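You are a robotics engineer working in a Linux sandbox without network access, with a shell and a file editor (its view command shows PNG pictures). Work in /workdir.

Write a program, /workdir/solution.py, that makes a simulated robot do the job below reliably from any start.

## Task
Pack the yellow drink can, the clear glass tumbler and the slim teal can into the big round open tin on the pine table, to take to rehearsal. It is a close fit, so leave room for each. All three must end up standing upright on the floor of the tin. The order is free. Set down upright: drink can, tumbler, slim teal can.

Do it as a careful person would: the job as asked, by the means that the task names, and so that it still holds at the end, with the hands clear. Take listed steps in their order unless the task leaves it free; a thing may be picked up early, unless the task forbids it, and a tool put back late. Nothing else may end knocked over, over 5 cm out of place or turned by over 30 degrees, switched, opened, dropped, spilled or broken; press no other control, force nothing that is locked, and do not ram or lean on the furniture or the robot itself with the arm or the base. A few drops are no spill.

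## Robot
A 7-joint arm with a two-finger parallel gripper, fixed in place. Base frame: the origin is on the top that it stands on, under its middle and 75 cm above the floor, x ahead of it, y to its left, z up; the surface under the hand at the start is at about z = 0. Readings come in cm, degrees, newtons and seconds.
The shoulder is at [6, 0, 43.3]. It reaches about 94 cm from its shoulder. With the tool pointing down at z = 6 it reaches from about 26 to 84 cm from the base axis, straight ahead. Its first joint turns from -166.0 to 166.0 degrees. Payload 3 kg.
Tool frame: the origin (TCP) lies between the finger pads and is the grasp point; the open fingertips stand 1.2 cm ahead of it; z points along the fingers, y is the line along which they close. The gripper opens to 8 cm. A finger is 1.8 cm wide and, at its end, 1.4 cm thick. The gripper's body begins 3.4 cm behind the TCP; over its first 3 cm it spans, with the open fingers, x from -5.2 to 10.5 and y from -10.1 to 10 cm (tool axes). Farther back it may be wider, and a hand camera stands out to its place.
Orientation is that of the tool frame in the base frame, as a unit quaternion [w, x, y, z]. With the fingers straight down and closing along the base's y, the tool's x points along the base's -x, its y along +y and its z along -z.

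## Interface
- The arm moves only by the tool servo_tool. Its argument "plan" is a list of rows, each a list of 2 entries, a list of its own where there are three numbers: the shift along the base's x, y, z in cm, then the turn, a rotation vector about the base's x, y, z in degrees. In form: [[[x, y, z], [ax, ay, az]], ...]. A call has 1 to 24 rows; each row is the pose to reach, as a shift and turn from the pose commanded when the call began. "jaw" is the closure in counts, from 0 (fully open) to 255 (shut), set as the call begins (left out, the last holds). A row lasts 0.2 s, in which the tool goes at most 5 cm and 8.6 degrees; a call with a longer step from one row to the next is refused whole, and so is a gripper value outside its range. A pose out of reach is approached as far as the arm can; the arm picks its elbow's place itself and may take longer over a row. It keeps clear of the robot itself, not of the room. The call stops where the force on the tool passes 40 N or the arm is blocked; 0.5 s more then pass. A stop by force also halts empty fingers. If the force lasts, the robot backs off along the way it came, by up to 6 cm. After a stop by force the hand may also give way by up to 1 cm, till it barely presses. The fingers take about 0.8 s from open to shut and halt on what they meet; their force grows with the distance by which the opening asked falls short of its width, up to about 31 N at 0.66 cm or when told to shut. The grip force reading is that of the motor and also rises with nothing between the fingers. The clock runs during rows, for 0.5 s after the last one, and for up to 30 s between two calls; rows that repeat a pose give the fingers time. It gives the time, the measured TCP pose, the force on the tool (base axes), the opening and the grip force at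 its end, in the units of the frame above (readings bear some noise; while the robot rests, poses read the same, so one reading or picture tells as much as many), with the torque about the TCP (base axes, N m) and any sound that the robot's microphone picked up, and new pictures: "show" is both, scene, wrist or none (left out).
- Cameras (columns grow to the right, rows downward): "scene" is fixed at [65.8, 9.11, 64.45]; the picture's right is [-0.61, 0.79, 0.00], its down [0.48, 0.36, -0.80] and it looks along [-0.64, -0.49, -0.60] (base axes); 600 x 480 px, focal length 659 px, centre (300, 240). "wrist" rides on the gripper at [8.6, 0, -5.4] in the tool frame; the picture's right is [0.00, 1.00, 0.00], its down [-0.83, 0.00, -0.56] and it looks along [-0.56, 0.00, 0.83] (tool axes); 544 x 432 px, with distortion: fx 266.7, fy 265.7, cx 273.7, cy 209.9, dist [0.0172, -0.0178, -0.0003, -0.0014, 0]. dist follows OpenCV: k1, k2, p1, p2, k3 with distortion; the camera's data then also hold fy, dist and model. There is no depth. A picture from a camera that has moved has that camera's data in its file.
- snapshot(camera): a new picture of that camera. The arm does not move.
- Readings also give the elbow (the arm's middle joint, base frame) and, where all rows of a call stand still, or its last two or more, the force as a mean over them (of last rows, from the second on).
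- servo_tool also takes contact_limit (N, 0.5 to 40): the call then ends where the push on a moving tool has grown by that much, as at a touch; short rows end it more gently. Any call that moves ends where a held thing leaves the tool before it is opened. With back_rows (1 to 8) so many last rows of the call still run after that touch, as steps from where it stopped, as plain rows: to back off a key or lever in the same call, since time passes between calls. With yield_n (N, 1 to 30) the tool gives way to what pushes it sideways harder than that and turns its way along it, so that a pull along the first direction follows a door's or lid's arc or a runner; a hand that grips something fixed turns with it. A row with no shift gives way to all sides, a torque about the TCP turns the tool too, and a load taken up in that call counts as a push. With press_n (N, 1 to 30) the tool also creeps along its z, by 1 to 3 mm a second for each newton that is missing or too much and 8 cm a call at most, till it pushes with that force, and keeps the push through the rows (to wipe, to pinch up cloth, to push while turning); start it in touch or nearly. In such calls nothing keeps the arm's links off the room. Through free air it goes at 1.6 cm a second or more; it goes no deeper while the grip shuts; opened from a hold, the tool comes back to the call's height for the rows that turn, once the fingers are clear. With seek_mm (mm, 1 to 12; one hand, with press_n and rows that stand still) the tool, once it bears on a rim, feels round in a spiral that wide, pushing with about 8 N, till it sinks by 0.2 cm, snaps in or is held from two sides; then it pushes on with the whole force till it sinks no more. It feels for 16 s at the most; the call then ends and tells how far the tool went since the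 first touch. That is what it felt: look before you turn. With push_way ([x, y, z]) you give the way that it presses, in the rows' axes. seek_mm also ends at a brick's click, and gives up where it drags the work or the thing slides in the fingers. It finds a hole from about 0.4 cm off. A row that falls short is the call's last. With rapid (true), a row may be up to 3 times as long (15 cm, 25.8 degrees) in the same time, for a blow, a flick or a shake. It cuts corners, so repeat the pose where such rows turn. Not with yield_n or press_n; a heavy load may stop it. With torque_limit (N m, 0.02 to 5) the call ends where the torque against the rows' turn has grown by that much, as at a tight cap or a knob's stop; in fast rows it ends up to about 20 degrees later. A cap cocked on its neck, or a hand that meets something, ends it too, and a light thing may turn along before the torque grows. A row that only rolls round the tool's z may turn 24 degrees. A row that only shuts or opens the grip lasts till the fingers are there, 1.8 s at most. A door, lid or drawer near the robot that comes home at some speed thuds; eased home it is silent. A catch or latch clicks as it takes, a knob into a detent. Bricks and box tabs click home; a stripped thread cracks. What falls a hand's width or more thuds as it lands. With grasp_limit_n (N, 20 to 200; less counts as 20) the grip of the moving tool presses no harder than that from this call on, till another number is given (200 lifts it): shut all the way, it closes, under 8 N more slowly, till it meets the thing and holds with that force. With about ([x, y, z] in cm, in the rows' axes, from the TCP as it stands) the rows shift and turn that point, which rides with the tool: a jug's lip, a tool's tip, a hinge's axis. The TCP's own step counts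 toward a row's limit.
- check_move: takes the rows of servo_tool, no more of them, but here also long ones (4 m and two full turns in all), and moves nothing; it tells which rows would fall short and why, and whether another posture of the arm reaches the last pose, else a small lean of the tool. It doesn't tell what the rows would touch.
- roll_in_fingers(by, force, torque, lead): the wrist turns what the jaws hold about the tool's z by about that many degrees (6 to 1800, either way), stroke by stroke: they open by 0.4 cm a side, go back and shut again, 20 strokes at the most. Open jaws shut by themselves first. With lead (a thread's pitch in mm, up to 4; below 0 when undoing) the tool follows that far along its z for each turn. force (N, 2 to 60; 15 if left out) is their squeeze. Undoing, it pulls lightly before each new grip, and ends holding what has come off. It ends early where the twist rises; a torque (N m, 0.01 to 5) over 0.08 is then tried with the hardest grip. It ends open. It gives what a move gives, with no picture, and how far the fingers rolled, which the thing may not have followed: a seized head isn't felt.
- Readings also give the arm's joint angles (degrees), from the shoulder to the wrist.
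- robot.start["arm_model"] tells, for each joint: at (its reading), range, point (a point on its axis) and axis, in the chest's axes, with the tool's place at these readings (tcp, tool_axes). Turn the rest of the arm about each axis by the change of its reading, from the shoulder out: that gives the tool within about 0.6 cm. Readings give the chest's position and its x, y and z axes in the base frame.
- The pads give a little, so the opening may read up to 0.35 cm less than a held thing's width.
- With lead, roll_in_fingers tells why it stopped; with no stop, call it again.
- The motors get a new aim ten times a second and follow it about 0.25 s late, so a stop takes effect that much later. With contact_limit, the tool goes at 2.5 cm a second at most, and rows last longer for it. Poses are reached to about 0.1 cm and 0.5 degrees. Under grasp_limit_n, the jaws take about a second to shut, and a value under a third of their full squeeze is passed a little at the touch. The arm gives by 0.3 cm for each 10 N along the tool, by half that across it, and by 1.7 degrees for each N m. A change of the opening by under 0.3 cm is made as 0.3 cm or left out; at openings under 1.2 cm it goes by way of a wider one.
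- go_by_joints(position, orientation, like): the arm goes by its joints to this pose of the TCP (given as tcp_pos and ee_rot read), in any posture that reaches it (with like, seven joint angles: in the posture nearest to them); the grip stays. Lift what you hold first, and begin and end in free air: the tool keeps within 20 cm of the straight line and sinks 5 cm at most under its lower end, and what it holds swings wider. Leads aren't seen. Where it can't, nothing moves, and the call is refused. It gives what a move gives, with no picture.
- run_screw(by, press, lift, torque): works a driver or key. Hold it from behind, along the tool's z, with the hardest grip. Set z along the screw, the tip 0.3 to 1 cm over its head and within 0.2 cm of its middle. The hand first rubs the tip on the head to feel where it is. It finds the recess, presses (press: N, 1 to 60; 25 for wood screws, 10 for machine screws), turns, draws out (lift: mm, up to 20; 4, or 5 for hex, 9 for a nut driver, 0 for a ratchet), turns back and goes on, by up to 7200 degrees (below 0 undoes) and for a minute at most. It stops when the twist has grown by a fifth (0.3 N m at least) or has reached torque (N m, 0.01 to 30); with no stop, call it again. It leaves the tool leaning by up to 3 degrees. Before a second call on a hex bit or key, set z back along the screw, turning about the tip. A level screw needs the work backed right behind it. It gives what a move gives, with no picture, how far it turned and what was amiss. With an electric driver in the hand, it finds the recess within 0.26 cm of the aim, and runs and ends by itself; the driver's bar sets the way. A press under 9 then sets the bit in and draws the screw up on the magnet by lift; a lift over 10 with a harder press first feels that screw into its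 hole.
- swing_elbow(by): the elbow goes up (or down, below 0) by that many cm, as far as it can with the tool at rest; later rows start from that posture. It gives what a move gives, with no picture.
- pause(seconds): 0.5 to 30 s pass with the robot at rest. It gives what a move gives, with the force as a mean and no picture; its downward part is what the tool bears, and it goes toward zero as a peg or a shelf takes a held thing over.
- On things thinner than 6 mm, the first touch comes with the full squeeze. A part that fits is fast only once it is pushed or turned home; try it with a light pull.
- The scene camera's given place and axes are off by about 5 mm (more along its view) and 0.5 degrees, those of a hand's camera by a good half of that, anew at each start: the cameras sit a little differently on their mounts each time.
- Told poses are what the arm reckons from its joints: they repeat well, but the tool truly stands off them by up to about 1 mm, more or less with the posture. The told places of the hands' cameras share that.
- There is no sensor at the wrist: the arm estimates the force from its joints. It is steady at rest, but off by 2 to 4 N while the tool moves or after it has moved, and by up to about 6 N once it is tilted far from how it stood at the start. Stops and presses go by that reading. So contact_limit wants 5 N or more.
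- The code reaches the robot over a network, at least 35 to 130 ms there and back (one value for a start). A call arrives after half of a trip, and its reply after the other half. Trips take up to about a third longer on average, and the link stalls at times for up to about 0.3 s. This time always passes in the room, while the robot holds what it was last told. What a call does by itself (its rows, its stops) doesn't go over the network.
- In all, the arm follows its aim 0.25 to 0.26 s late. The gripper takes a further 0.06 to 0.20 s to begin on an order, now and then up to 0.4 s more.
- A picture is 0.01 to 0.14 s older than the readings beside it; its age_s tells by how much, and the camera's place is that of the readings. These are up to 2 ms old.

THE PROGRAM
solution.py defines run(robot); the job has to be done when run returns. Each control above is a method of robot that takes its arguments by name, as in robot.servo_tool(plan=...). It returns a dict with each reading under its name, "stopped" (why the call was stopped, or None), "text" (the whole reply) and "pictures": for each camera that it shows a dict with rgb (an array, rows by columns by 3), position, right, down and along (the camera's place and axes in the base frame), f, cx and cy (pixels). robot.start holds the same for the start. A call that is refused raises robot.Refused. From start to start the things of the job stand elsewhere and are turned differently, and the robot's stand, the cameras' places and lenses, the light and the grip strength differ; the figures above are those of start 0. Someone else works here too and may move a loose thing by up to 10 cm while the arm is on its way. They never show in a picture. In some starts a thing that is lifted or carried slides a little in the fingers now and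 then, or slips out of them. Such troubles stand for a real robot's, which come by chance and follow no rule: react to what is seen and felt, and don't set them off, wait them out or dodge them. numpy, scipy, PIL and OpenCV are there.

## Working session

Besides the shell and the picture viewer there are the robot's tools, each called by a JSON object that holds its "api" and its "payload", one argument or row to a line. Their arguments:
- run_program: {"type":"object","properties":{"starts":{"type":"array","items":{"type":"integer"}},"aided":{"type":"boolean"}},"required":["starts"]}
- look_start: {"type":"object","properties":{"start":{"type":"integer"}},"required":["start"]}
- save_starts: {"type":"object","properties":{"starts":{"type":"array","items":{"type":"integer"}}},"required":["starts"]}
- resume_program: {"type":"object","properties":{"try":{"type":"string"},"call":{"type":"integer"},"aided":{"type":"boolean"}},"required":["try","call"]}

Start 0 reads:
time: 0.0
tcp_pos: [21.02, -36.35, 32.52]
ee_rot: [0.0, -0.001, 1.0, 0.0]
force: [0.0, 0.0, 0.0]
wrist_torque: [0.0, 0.0, 0.0]
gripper_width: 8.01
grasp_force: 0.1
joint angles: [-66.9, -17.3, -0.6, 154.7, -0.3, 42.5, -67.4]
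elbow: [5.29, 1.31, 75.89]
chest position: [-0.03, -0.01, 43.32]
chest axes: [[1.0, 0.0002, 0.0], [-0.0002, 1.0, 0.0], [0.0, 0.0, 1.0]]
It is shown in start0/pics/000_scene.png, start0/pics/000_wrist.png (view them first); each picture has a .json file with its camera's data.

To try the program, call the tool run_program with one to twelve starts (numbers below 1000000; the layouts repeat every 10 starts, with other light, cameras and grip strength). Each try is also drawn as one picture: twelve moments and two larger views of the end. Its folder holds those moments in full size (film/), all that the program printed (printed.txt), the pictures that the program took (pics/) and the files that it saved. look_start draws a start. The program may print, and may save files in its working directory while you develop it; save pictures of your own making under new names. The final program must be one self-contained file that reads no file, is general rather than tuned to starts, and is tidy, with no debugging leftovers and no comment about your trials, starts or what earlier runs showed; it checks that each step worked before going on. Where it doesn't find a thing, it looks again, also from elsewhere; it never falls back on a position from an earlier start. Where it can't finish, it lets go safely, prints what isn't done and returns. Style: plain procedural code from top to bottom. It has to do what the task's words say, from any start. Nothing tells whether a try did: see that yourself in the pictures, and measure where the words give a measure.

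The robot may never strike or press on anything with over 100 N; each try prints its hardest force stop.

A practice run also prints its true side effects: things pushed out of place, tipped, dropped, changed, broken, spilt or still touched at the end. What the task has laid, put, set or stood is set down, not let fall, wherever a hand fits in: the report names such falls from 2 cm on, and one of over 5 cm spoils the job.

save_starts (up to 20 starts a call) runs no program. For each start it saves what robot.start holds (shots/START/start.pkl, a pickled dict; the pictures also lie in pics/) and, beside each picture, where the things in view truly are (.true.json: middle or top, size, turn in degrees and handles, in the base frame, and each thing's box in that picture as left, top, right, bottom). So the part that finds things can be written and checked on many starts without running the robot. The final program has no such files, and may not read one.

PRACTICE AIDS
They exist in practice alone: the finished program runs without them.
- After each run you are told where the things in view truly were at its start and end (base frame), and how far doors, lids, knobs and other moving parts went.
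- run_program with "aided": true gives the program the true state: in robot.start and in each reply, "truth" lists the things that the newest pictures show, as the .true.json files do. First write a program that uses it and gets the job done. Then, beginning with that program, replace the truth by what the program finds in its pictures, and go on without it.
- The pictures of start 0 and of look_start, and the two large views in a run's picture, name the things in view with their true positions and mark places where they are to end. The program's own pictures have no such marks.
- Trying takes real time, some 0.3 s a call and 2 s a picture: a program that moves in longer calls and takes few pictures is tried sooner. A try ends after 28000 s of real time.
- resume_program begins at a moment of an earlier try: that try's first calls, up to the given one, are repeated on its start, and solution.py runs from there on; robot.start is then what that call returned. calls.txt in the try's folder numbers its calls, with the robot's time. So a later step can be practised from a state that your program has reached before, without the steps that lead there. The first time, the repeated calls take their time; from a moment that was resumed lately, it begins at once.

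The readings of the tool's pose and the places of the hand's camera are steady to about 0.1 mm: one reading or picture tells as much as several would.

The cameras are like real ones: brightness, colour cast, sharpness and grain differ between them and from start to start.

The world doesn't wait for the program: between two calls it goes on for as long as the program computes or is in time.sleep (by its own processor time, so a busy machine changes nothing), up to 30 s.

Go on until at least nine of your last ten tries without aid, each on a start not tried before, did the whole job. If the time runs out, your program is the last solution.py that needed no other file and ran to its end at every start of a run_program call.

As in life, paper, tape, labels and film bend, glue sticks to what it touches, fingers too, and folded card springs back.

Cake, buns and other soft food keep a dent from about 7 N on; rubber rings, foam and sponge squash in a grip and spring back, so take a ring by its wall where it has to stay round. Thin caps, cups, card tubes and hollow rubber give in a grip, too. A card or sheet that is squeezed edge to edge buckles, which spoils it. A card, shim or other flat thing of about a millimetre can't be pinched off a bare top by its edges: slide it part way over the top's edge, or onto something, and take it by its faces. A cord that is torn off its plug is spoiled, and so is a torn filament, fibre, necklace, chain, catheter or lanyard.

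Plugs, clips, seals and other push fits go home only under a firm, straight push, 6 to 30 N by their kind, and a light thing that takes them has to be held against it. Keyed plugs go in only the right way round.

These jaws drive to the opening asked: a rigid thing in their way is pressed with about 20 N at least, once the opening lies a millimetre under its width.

```bash
cd /workdir; ls -laR . | head -50; cat start0/pics/*.json; nproc; free -g; python3 -V; python3 -c "import cv2, scipy, numpy; print(cv2.__version__, scipy.__version__, numpy.__version__)"; pip list 2>/dev/null
```

```text
.:
total 16
drwxr-xr-x  4 agent agent 4096 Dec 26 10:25 .
drwxr-xr-x 22 root  root  4096 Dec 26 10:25 ..
drwxr-xr-x  2 agent agent 4096 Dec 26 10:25 pics
drwxr-xr-x  3 agent agent 4096 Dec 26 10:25 start0

./pics:
total 8
drwxr-xr-x 2 agent agent 4096 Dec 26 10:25 .
drwxr-xr-x 4 agent agent 4096 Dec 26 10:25 ..

./start0:
total 12
drwxr-xr-x 3 agent agent 4096 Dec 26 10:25 .
drwxr-xr-x 4 agent agent 4096 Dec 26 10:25 ..
drwxr-xr-x 2 agent agent 4096 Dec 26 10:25 pics

./start0/pics:
total 676
drwxr-xr-x 2 agent agent   4096 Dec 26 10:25 .
drwxr-xr-x 3 agent agent   4096 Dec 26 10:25 ..
-rw-r--r-- 1 agent agent    193 Jan  1  1970 000_scene.json
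-rw-r--r-- 1 agent agent 361693 Jan  1  1970 000_scene.png
-rw-r--r-- 1 agent agent    273 Jan  1  1970 000_wrist.json
-rw-r--r-- 1 agent agent 309179 Jan  1  1970 000_wrist.png
{"position": [65.8, 9.11, 64.45], "right": [-0.6083, 0.7937, 0.0], "down": [0.4752, 0.3642, -0.8009], "along": [-0.6357, -0.4872, -0.5988], "f": 659.4, "cx": 300.0, "cy": 240.0, "age_s": 0.078}{"position": [12.45, -36.3, 37.95], "right": [-0.0001, 1.0, 0.0012], "down": [0.8278, -0.0006, 0.5611], "along": [0.5611, 0.0011, -0.8278], "f": 266.7, "cx": 273.7, "cy": 209.9, "fy": 265.7, "dist": [0.0172, -0.0178, -0.0003, -0.0014, 0], "model": "radial", "age_s": 0.026}2
               total        used        free      shared  buff/cache   available
Mem:               3           0           3           0           0           3
Swap:              0           0           0
Python 3.13.15
4.12.0 1.16.1 2.3.5
```

View /workdir/start0/pics/000_scene.png

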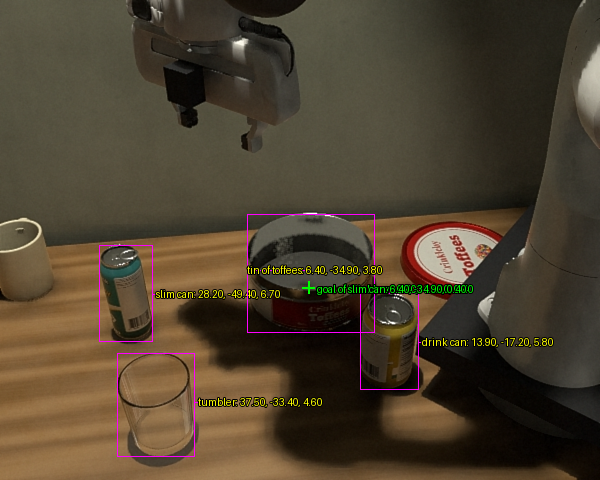

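View /workdir/start0/pics/000_wrist.png

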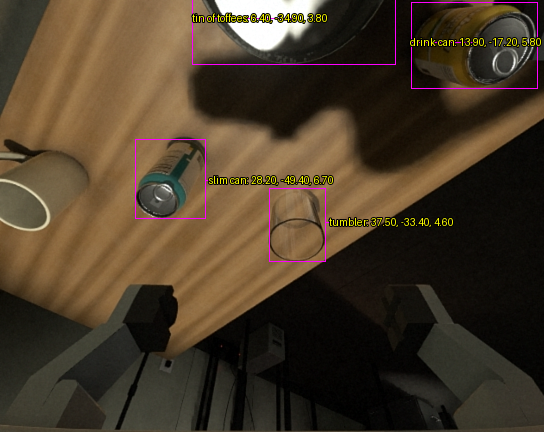

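{"api": "save_starts", "payload": {
  "starts": [0,1,2,3,4,5,6,7,8,9,10,11,12,13,14,15,16,17,18,19]
}}

```text
shots/0: start.pkl, pics/000_scene.true.json, pics/000_wrist.true.json
shots/1: start.pkl, pics/000_scene.true.json, pics/000_wrist.true.json
shots/2: start.pkl, pics/000_scene.true.json, pics/000_wrist.true.json
shots/3: start.pkl, pics/000_scene.true.json, pics/000_wrist.true.json
shots/4: start.pkl, pics/000_scene.true.json, pics/000_wrist.true.json
shots/5: start.pkl, pics/000_scene.true.json, pics/000_wrist.true.json
shots/6: start.pkl, pics/000_scene.true.json, pics/000_wrist.true.json
shots/7: start.pkl, pics/000_scene.true.json, pics/000_wrist.true.json
shots/8: start.pkl, pics/000_scene.true.json, pics/000_wrist.true.json
shots/9: start.pkl, pics/000_scene.true.json, pics/000_wrist.true.json
shots/10: start.pkl, pics/000_scene.true.json, pics/000_wrist.true.json
shots/11: start.pkl, pics/000_scene.true.json, pics/000_wrist.true.json
shots/12: start.pkl, pics/000_scene.true.json, pics/000_wrist.true.json
shots/13: start.pkl, pics/000_scene.true.json, pics/000_wrist.true.json
shots/14: start.pkl, pics/000_scene.true.json, pics/000_wrist.true.json
shots/15: start.pkl, pics/000_scene.true.json, pics/000_wrist.true.json
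shots/16: start.pkl, pics/000_scene.true.json, pics/000_wrist.true.json
shots/17: start.pkl, pics/000_scene.true.json, pics/000_wrist.true.json
shots/18: start.pkl, pics/000_scene.true.json, pics/000_wrist.true.json
shots/19: start.pkl, pics/000_scene.true.json, pics/000_wrist.true.json
```

```bash
cd /workdir; ls -R shots/0; cat shots/0/pics/*.true.json; python3 -c "
import pickle
s=pickle.load(open('shots/0/start.pkl','rb'))
for k,v in s.items():
    if k=='pictures':
        for c,d in v.items():
            print(c,{a:(b if a!='rgb' else (b.shape,b.dtype)) for a,b in d.items()})
    else: print(k,':',v)
"
```

```text
shots/0:
pics
start.pkl

shots/0/pics:
000_scene.json
000_scene.png
000_scene.true.json
000_wrist.json
000_wrist.png
000_wrist.true.json
{"time_s": 0.0, "things": [{"name": "drink can", "centre": [13.9, -17.2, 5.8], "size": [6.6, 6.6, 11.5], "yaw": -47.0, "tilt": 0, "foot_top_z": [0.0, 11.5], "box": [360, 293, 418, 389]}, {"name": "cookie tin", "top": [6.4, -34.9, 0.4], "size": [13.2, 13.2], "yaw": 161.0}, {"name": "tumbler", "centre": [37.5, -33.4, 4.6], "size": [8.0, 7.8, 9.2], "yaw": -43.0, "tilt": 0, "foot_top_z": [0.0, 9.2], "box": [117, 353, 194, 456]}, {"name": "slim can", "centre": [28.2, -49.4, 6.7], "size": [5.3, 5.3, 13.4], "yaw": 50.0, "tilt": 0, "foot_top_z": [0.0, 13.4], "box": [99, 245, 152, 341]}, {"name": "tin of toffees", "centre": [6.4, -34.9, 3.8], "size": [18.2, 18.2, 7.6], "yaw": 161.0, "tilt": 0, "foot_top_z": [0.0, 7.6], "box": [247, 214, 374, 332]}]}{"time_s": 0.0, "things": [{"name": "drink can", "centre": [13.9, -17.2, 5.8], "size": [6.6, 6.6, 11.5], "yaw": -47.0, "tilt": 0, "foot_top_z": [0.0, 11.5], "box": [411, 2, 537, 88]}, {"name": "cookie tin", "top": [6.4, -34.9, 0.4], "size": [13.2, 13.2], "yaw": 161.0}, {"name": "tumbler",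 "centre": [37.5, -33.4, 4.6], "size": [8.0, 7.8, 9.2], "yaw": -43.0, "tilt": 0, "foot_top_z": [0.0, 9.2], "box": [269, 188, 325, 261]}, {"name": "slim can", "centre": [28.2, -49.4, 6.7], "size": [5.3, 5.3, 13.4], "yaw": 50.0, "tilt": 0, "foot_top_z": [0.0, 13.4], "box": [135, 139, 205, 218]}, {"name": "tin of toffees", "centre": [6.4, -34.9, 3.8], "size": [18.2, 18.2, 7.6], "yaw": 161.0, "tilt": 0, "foot_top_z": [0.0, 7.6], "box": [192, -24, 395, 64]}]}stopped : None
text : time: 0.0
tcp_pos: [21.02, -36.35, 32.52]
ee_rot: [0.0, -0.001, 1.0, 0.0]
force: [0.0, 0.0, 0.0]
wrist_torque: [0.0, 0.0, 0.0]
gripper_width: 8.01
grasp_force: 0.1
joint angles: [-66.9, -17.3, -0.6, 154.7, -0.3, 42.5, -67.4]
elbow: [5.29, 1.31, 75.89]
chest position: [-0.03, -0.01, 43.32]
chest axes: [[1.0, 0.0002, 0.0], [-0.0002, 1.0, 0.0], [0.0, 0.0, 1.0]]
time : 0.0
tcp_pos : [21.02, -36.35, 32.52]
ee_rot : [0.0, -0.001, 1.0, 0.0]
force : [0.0, 0.0, 0.0]
wrist_torque : [0.0, 0.0, 0.0]
gripper_width : 8.01
grasp_force : 0.1
joint angles : [-66.9, -17.3, -0.6, 154.7, -0.3, 42.5, -67.4]
elbow : [5.29, 1.31, 75.89]
chest position : [-0.03, -0.01, 43.32]
chest axes : [[1.0, 0.0002, 0.0], [-0.0002, 1.0, 0.0], [0.0, 0.0, 1.0]]
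scene {'position': array([65.8 ,  9.11, 64.45]), 'right': array([-0.6083,  0.7937,  0.    ]), 'down': array([ 0.4752,  0.3642, -0.8009]), 'along': array([-0.6357, -0.4872, -0.5988]), 'f': 659.4, 'cx': 300.0, 'cy': 240.0, 'age_s': 0.078, 'rgb': ((480, 600, 3), dtype('uint8'))}
wrist {'position': array([ 12.45, -36.3 ,  37.95]), 'right': array([-1.0e-04,  1.0e+00,  1.2e-03]), 'down': array([ 8.278e-01, -6.000e-04,  5.611e-01]), 'along': array([ 0.5611,  0.0011, -0.8278]), 'f': 266.7, 'cx': 273.7, 'cy': 209.9, 'fy': 265.7, 'dist': array([ 0.0172, -0.0178, -0.0003, -0.0014,  0.    ]), 'model': 'radial', 'age_s': 0.026, 'rgb': ((432, 544, 3), dtype('uint8'))}
arm_model : {'at': [-66.94, -17.26, -0.65, 154.74, -0.32, 42.5, -67.4], 'range': [[-164.0, 164.0], [-99.0, 99.0], [-164.0, 164.0], [6.0, 174.0], [-164.0, 164.0], [-33.0, 179.0], [-209.0, 119.0]], 'point': [[6.0, 0.0, 0.0], [6.0, 0.0, 0.0], [2.33, 8.63, 30.18], [5.33, 1.34, 32.63], [17.62, -28.24, 9.9], [17.62, -28.24, 9.9], [21.01, -36.36, -0.79]], 'axis': [[0.0, 0.0, 1.0], [0.9201, 0.3917, 0.0], [-0.1162, 0.273, 0.955], [0.9243, 0.3817, 0.0034], [0.2603, -0.6237, -0.737], [0.9227, 0.3856, -0.0005], [-0.0003, -0.0005, -1.0]], 'slides': [False, False, False, False, False, False, False], 'tcp': [21.01, -36.37, -10.79], 'tool_axes': [[-1.0, -0.0013, 0.0003], [-0.0013, 1.0, -0.0005], [-0.0003, -0.0005, -1.0]]}
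```

```bash
cd /workdir; python3 -c "
import pickle,json,cv2,numpy as np
for i in range(20):
    s=pickle.load(open(f'shots/{i}/start.pkl','rb'))
    print(i,s['tcp_pos'],s['ee_rot'],s['chest position'],s['gripper_width'],s['joint angles'],'cam',s['pictures']['scene']['position'],s['pictures']['scene']['f'], s['pictures']['wrist']['f'])
    t=json.load(open(f'shots/{i}/pics/000_scene.true.json'))
    for th in t['things']:
        print('    ',th['name'],th.get('centre',th.get('top')),th['size'],th.get('yaw'),th.get('foot_top_z'),th.get('box'))
for c in ['scene','wrist']:
  for g in range(4):
    ims=[cv2.imread(f'shots/{i}/pics/000_{c}.png') for i in range(g*6,min(20,g*6+6))]
    while len(ims)<6: ims.append(ims[0]*0)
    cv2.imwrite(f'/tmp/m_{c}_{g}.png',np.vstack([np.hstack(ims[:3]),np.hstack(ims[3:])]))
"
```

```text
0 [21.02, -36.35, 32.52] [0.0, -0.001, 1.0, 0.0] [-0.03, -0.01, 43.32] 8.01 [-66.9, -17.3, -0.6, 154.7, -0.3, 42.5, -67.4] cam [65.8   9.11 64.45] 659.4 266.7
     drink can [13.9, -17.2, 5.8] [6.6, 6.6, 11.5] -47.0 [0.0, 11.5] [360, 293, 418, 389]
     cookie tin [6.4, -34.9, 0.4] [13.2, 13.2] 161.0 None None
     tumbler [37.5, -33.4, 4.6] [8.0, 7.8, 9.2] -43.0 [0.0, 9.2] [117, 353, 194, 456]
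     slim can [28.2, -49.4, 6.7] [5.3, 5.3, 13.4] 50.0 [0.0, 13.4] [99, 245, 152, 341]
     tin of toffees [6.4, -34.9, 3.8] [18.2, 18.2, 7.6] 161.0 [0.0, 7.6] [247, 214, 374, 332]
1 [44.73, 28.33, 23.12] [0.001, 0.0, 1.0, 0.0] [-0.0, -0.0, 43.32] 8.01 [35.7, 9.0, 0.5, 141.6, -0.2, 29.3, 36.4] cam [23.4  80.2  81.76] 568.2 266.7
     drink can [53.7, 38.2, 5.8] [6.6, 6.6, 11.5] -130.0 [0.0, 11.5] [230, 243, 275, 311]
     cookie tin [43.1, 22.2, 0.4] [13.2, 13.2] 143.0 None None
     tumbler [41.2, 49.3, 4.6] [8.0, 7.8, 9.2] 47.0 [0.0, 9.2] [260, 332, 318, 407]
     slim can [76.2, 43.7, 6.7] [5.3, 5.3, 13.4] 47.0 [0.0, 13.4] [93, 211, 142, 281]
     tin of toffees [43.1, 22.2, 3.8] [18.2, 18.2, 7.6] 143.0 [0.0, 7.6] [300, 186, 410, 296]
2 [37.77, 25.83, 23.47] [0.0, -0.001, 1.0, 0.0] [-0.0, 0.0, 43.29] 8.0 [38.2, -0.8, 0.9, 154.6, 0.1, 26.2, 39.0] cam [-25.1   57.55  44.15] 578.8 266.7
     drink can [41.2, 35.4, 5.8] [6.6, 6.6, 11.5] -68.0 [0.0, 11.5] [172, 304, 225, 400]
     cookie tin [52.4, 8.3, 0.4] [13.2, 13.2] -14.0 None None
     tumbler [33.7, 20.2, 4.6] [8.0, 7.8, 9.2] -143.0 [0.0, 9.2] [296, 312, 355, 398]
     slim can [75.0, 44.7, 6.7] [5.3, 5.3, 13.4] -138.0 [0.0, 13.4] [58, 237, 98, 318]
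     tin of toffees [52.4, 8.3, 3.8] [18.2, 18.2, 7.6] -14.0 [0.0, 7.6] [272, 257, 379, 337]
3 [42.35, -3.38, 31.39] [0.0, -0.001, 1.0, 0.0] [0.02, -0.0, 43.32] 8.0 [-5.4, -21.1, 0.1, 160.2, 0.0, 40.9, -5.4] cam [31.4  22.72 99.93] 659.4 266.7
     drink can [22.1, 8.1, 5.8] [6.6, 6.6, 11.5] 31.0 [0.0, 11.5] [351, 181, 405, 234]
     cookie tin [56.1, 11.0, 0.4] [13.2, 13.2] 25.0 None None
     tumbler [31.2, 20.4, 4.6] [8.0, 7.8, 9.2] 45.0 [0.0, 9.2] [269, 251, 327, 310]
     slim can [39.4, 27.6, 6.7] [5.3, 5.3, 13.4] 47.0 [0.0, 13.4] [207, 301, 252, 342]
     tin of toffees [56.1, 11.0, 3.8] [18.2, 18.2, 7.6] 25.0 [0.0, 7.6] [72, 117, 209, 250]
     lid [23.3, -16.3, 0.9] [19.0, 19.0, 1.8] -45.0 [0.0, 1.8] [367, 0, 442, 118]
4 [42.41, -1.39, 29.54] [-0.001, 0.0, 1.0, 0.0] [-0.01, 0.01, 43.29] 8.01 [-2.0, -18.3, -0.2, 161.2, -0.1, 37.2, -2.1] cam [40.02 49.84 74.79] 255.8 266.7
     drink can [46.9, 54.0, 5.8] [6.6, 6.6, 11.5] -17.0 [0.0, 11.5] [252, 363, 284, 398]
     cookie tin [57.1, 30.9, 0.4] [13.2, 13.2] -165.0 None None
     tumbler [55.6, 60.1, 4.6] [8.0, 7.8, 9.2] -138.0 [0.0, 9.2] [203, 385, 246, 429]
     slim can [70.4, 45.0, 6.7] [5.3, 5.3, 13.4] -41.0 [0.0, 13.4] [160, 311, 201, 339]
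     lid [19.8, -12.7, 0.9] [19.0, 19.0, 1.8] -45.0 [0.0, 1.8] [352, 158, 399, 203]
     tin of toffees [57.1, 30.9, 3.8] [18.2, 18.2, 7.6] -165.0 [0.0, 7.6] [212, 247, 282, 317]
5 [6.58, 46.66, 29.85] [-0.001, -0.001, 1.0, 0.001] [0.01, 0.02, 43.3] 8.0 [85.6, -1.9, 3.7, 142.8, 0.3, 39.0, 89.0] cam [21.97 64.87 58.77] 225.0 266.7
     drink can [25.1, 35.4, 5.8] [6.6, 6.6, 11.5] -33.0 [0.0, 11.5] [241, 195, 272, 234]
     cookie tin [36.1, 7.7, 0.4] [13.2, 13.2] 98.0 None None
     tumbler [47.8, 54.8, 4.6] [8.0, 7.8, 9.2] -132.0 [0.0, 9.2] [145, 296, 201, 337]
     slim can [70.3, 56.1, 6.7] [5.3, 5.3, 13.4] -45.0 [0.0, 13.4] [9, 339, 98, 374]
6 [21.58, 41.84, 30.96] [0.0, -0.001, 1.0, 0.0] [0.01, -0.0, 43.29] 8.01 [67.3, -6.3, 2.3, 146.0, 0.4, 40.3, 69.2] cam [39.91 49.85 58.8 ] 201.1 266.7
     drink can [32.9, 29.6, 5.8] [6.6, 6.6, 11.5] -45.0 [0.0, 11.5] [267, 251, 293, 286]
     cookie tin [48.9, 20.2, 0.4] [13.2, 13.2] -133.0 None None
     tumbler [45.0, 49.3, 4.6] [8.0, 7.8, 9.2] -45.0 [0.0, 9.2] [257, 346, 296, 392]
     slim can [80.2, 43.4, 6.7] [5.3, 5.3, 13.4] 59.0 [0.0, 13.4] [39, 432, 131, 480]
7 [35.98, 37.22, 28.69] [0.0, -0.001, 1.0, 0.0] [-0.0, 0.0, 43.29] 7.99 [51.0, 1.3, 0.1, 140.9, 0.0, 37.8, 51.1] cam [-28.58  48.2   64.87] 659.4 266.7
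     drink can [21.3, 32.5, 5.8] [6.6, 6.6, 11.5] -140.0 [0.0, 11.5] [246, 354, 305, 457]
     cookie tin [45.9, 27.9, 0.4] [13.2, 13.2] 113.0 None None
     tumbler [40.4, 50.1, 4.6] [8.0, 7.8, 9.2] 126.0 [0.0, 9.2] [63, 296, 135, 386]
     slim can [64.2, 43.0, 6.7] [5.3, 5.3, 13.4] -45.0 [0.0, 13.4] [106, 182, 149, 266]
     tin of toffees [45.9, 27.9, 3.8] [18.2, 18.2, 7.6] 113.0 [0.0, 7.6] [188, 230, 315, 348]
8 [50.79, 23.58, 26.25] [0.0, -0.001, 1.0, 0.0] [0.0, -0.0, 43.3] 8.0 [27.4, 8.3, 0.3, 136.1, -0.1, 35.6, 27.8] cam [-32.51  37.84  47.65] 602.4 266.7
     drink can [41.7, 50.4, 5.8] [6.6, 6.6, 11.5] -162.0 [0.0, 11.5] [62, 285, 121, 379]
     cookie tin [42.5, 13.9, 0.4] [13.2, 13.2] 74.0 None None
     tumbler [48.0, 35.6, 4.6] [8.0, 7.8, 9.2] 127.0 [0.0, 9.2] [171, 268, 226, 346]
     slim can [55.1, 28.7, 6.7] [5.3, 5.3, 13.4] -45.0 [0.0, 13.4] [223, 227, 258, 314]
     tin of toffees [42.5, 13.9, 3.8] [18.2, 18.2, 7.6] 74.0 [0.0, 7.6] [288, 267, 414, 373]
9 [15.14, 0.24, 49.74] [-0.336, 0.009, 0.942, 0.001] [0.0, -0.0, 43.31] 7.99 [0.2, -60.6, 0.0, 154.9, 0.6, 125.0, 1.4] cam [ -6.86  -7.84 103.02] 647.5 266.7
     drink can [5.4, -16.5, 5.8] [6.6, 6.6, 11.5] -27.0 [0.0, 11.5] [297, 386, 344, 440]
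     cookie tin [11.9, -39.2, 0.4] [13.2, 13.2] -25.0 None None
     tumbler [31.7, -31.9, 4.6] [8.0, 7.8, 9.2] 140.0 [0.0, 9.2] [311, 195, 361, 258]
     slim can [41.3, -41.0, 6.7] [5.3, 5.3, 13.4] -130.0 [0.0, 13.4] [342, 124, 378, 187]
10 [36.36, -39.58, 32.49] [0.0, 0.0, 1.0, 0.0] [0.0, -0.02, 43.28] 7.99 [-51.3, 0.2, -1.2, 135.5, 0.0, 44.3, -52.5] cam [  2.35 -24.91  96.42] 521.8 266.7
     drink can [13.9, -17.2, 5.8] [6.6, 6.6, 11.5] -47.0 [0.0, 11.5] [202, 252, 247, 293]
     cookie tin [6.4, -34.9, 0.4] [13.2, 13.2] 161.0 None None
     tumbler [37.5, -33.4, 4.6] [8.0, 7.8, 9.2] -43.0 [0.0, 9.2] [220, 89, 265, 146]
     slim can [28.1, -49.4, 6.7] [5.3, 5.3, 13.4] 50.0 [0.0, 13.4] [330, 92, 364, 143]
     mug [30.1, -70.8, 4.8] [11.6, 7.8, 9.5] -135.0 [0.0, 9.5] [405, 25, 472, 88]
     tin of toffees [6.4, -34.9, 3.8] [18.2, 18.2, 7.6] 161.0 [0.0, 7.6] [283, 210, 389, 316]
11 [33.22, -4.82, 30.62] [0.0, 0.0, 1.0, 0.0] [0.01, -0.0, 43.3] 8.0 [-51.0, -54.7, 51.5, 172.0, 47.5, 60.0, -43.8] cam [32.4  90.89 78.16] 621.3 266.7
     drink can [53.7, 38.2, 5.8] [6.6, 6.6, 11.5] -130.0 [0.0, 11.5] [237, 263, 284, 339]
     cookie tin [43.1, 22.2, 0.4] [13.2, 13.2] 143.0 None None
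     tumbler [41.2, 49.3, 4.6] [8.0, 7.8, 9.2] 47.0 [0.0, 9.2] [292, 348, 354, 432]
     slim can [76.2, 43.7, 6.7] [5.3, 5.3, 13.4] 47.0 [0.0, 13.4] [79, 251, 131, 330]
     lid [19.8, -12.7, 0.9] [19.0, 19.0, 1.8] -45.0 [0.0, 1.8] [460, 130, 544, 196]
     tin of toffees [43.1, 22.2, 3.8] [18.2, 18.2, 7.6] 143.0 [0.0, 7.6] [298, 197, 413, 309]
12 [28.03, 38.14, 27.8] [0.0, 0.0, 1.0, 0.0] [0.01, 0.01, 43.31] 8.0 [58.1, -3.1, 1.9, 148.3, 0.2, 34.8, 59.8] cam [-18.09  58.84  59.09] 555.9 266.7
     drink can [41.2, 35.4, 5.8] [6.6, 6.6, 11.5] -68.0 [0.0, 11.5] [196, 311, 246, 397]
     tumbler [33.7, 20.2, 4.6] [8.0, 7.8, 9.2] -143.0 [0.0, 9.2] [311, 312, 366, 393]
     slim can [75.0, 44.7, 6.7] [5.3, 5.3, 13.4] -138.0 [0.0, 13.4] [75, 225, 116, 300]
13 [36.38, 37.5, 30.51] [0.0, 0.0, 1.0, 0.0] [0.01, 0.01, 43.29] 8.01 [50.5, -0.2, 0.5, 139.4, -0.1, 40.8, 51.0] cam [ 36.23  -3.68 101.12] 659.4 266.7
     drink can [22.1, 8.1, 5.8] [6.6, 6.6, 11.5] 30.0 [0.0, 11.5] [193, 283, 245, 336]
     cookie tin [56.1, 11.0, 0.4] [13.2, 13.2] 25.0 None None
     tumbler [31.3, 20.4, 4.6] [8.0, 7.8, 9.2] 45.0 [0.0, 9.2] [267, 206, 322, 269]
     slim can [39.5, 27.6, 6.7] [5.3, 5.3, 13.4] 47.0 [0.0, 13.4] [336, 169, 377, 225]
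     tin of toffees [56.1, 11.0, 3.8] [18.2, 18.2, 7.6] 25.0 [0.0, 7.6] [387, 260, 522, 390]
14 [13.82, 37.98, 33.14] [0.0, -0.001, 1.0, 0.0] [-0.02, -0.0, 43.31] 7.99 [77.2, -19.1, 1.1, 155.3, 0.5, 43.8, 77.9] cam [39.88 64.72 58.72] 210.5 266.7
     drink can [46.9, 54.0, 5.8] [6.6, 6.6, 11.5] -17.0 [0.0, 11.5] [235, 340, 271, 380]
     cookie tin [57.1, 30.9, 0.4] [13.2, 13.2] -165.0 None None
     tumbler [55.6, 60.1, 4.6] [8.0, 7.8, 9.2] -138.0 [0.0, 9.2] [192, 387, 244, 443]
     slim can [70.4, 45.0, 6.7] [5.3, 5.3, 13.4] -41.0 [0.0, 13.4] [105, 345, 164, 380]
15 [31.37, 33.83, 24.11] [0.0, 0.0, 1.0, 0.0] [-0.0, -0.0, 43.32] 7.99 [52.2, 0.0, 1.0, 152.2, 0.0, 27.8, 53.1] cam [ 5.19 49.81 58.87] 244.9 266.7
     drink can [25.1, 35.4, 5.8] [6.6, 6.6, 11.5] -34.0 [0.0, 11.5] [264, 325, 297, 375]
     cookie tin [36.1, 7.7, 0.4] [13.2, 13.2] 98.0 None None
     tumbler [47.9, 54.8, 4.6] [8.0, 7.8, 9.2] -132.0 [0.0, 9.2] [120, 316, 174, 367]
     slim can [70.4, 56.1, 6.7] [5.3, 5.3, 13.4] -45.0 [0.0, 13.4] [85, 261, 131, 305]
     tin of toffees [36.1, 7.7, 3.8] [18.2, 18.2, 7.6] 98.0 [0.0, 7.6] [295, 240, 357, 296]
16 [18.87, 41.09, 30.63] [0.0, -0.001, 1.0, 0.0] [0.01, -0.01, 43.29] 8.0 [71.5, -8.5, 1.1, 149.0, 0.2, 39.4, 72.4] cam [22.16 49.94 58.79] 241.2 266.7
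     drink can [32.9, 29.6, 5.8] [6.6, 6.6, 11.5] -45.0 [0.0, 11.5] [350, 267, 388, 308]
     cookie tin [48.9, 20.2, 0.4] [13.2, 13.2] -133.0 None None
     tumbler [45.0, 49.3, 4.6] [8.0, 7.8, 9.2] -45.0 [0.0, 9.2] [248, 251, 284, 294]
     slim can [80.2, 43.4, 6.7] [5.3, 5.3, 13.4] 59.0 [0.0, 13.4] [237, 139, 261, 184]
17 [17.06, 51.08, 30.62] [0.0, 0.0, 1.0, 0.001] [-0.0, 0.0, 43.31] 8.0 [77.9, 5.7, -0.1, 131.6, 0.1, 42.7, 77.7] cam [33.49 13.32 97.62] 524.6 266.7
     drink can [21.3, 32.5, 5.8] [6.6, 6.6, 11.5] -140.0 [0.0, 11.5] [207, 231, 249, 277]
     cookie tin [45.9, 27.9, 0.4] [13.2, 13.2] 113.0 None None
     tumbler [40.4, 50.1, 4.6] [8.0, 7.8, 9.2] 126.0 [0.0, 9.2] [315, 137, 359, 192]
     slim can [64.2, 43.0, 6.7] [5.3, 5.3, 13.4] -45.0 [0.0, 13.4] [444, 177, 492, 223]
18 [49.22, 18.75, 26.1] [0.0, 0.0, 1.0, 0.0] [-0.0, 0.01, 43.29] 8.0 [23.2, 3.7, 0.2, 142.9, 0.0, 33.4, 23.4] cam [39.98 64.8  58.81] 298.7 266.7
     drink can [41.7, 50.4, 5.8] [6.6, 6.6, 11.5] -162.0 [0.0, 11.5] [262, 325, 303, 378]
     cookie tin [42.5, 13.9, 0.4] [13.2, 13.2] 74.0 None None
     tumbler [48.0, 35.6, 4.6] [8.0, 7.8, 9.2] 127.0 [0.0, 9.2] [224, 253, 268, 307]
     slim can [55.1, 28.7, 6.7] [5.3, 5.3, 13.4] -45.0 [0.0, 13.4] [193, 222, 230, 275]
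     tin of toffees [42.5, 13.9, 3.8] [18.2, 18.2, 7.6] 74.0 [0.0, 7.6] [232, 167, 309, 243]
19 [15.14, 0.24, 49.74] [-0.337, 0.009, 0.941, 0.0] [0.01, 0.0, 43.28] 8.01 [0.2, -60.5, 0.0, 154.9, 0.6, 125.0, 1.4] cam [-13.54 -23.87 102.85] 659.4 266.7
     drink can [5.4, -16.5, 5.8] [6.6, 6.6, 11.5] -27.0 [0.0, 11.5] [248, 341, 295, 396]
     cookie tin [11.9, -39.2, 0.4] [13.2, 13.2] -25.0 None None
     tumbler [31.7, -31.9, 4.6] [8.0, 7.8, 9.2] 140.0 [0.0, 9.2] [369, 193, 423, 257]
     slim can [41.3, -41.0, 6.7] [5.3, 5.3, 13.4] -130.0 [0.0, 13.4] [434, 146, 480, 208]
```

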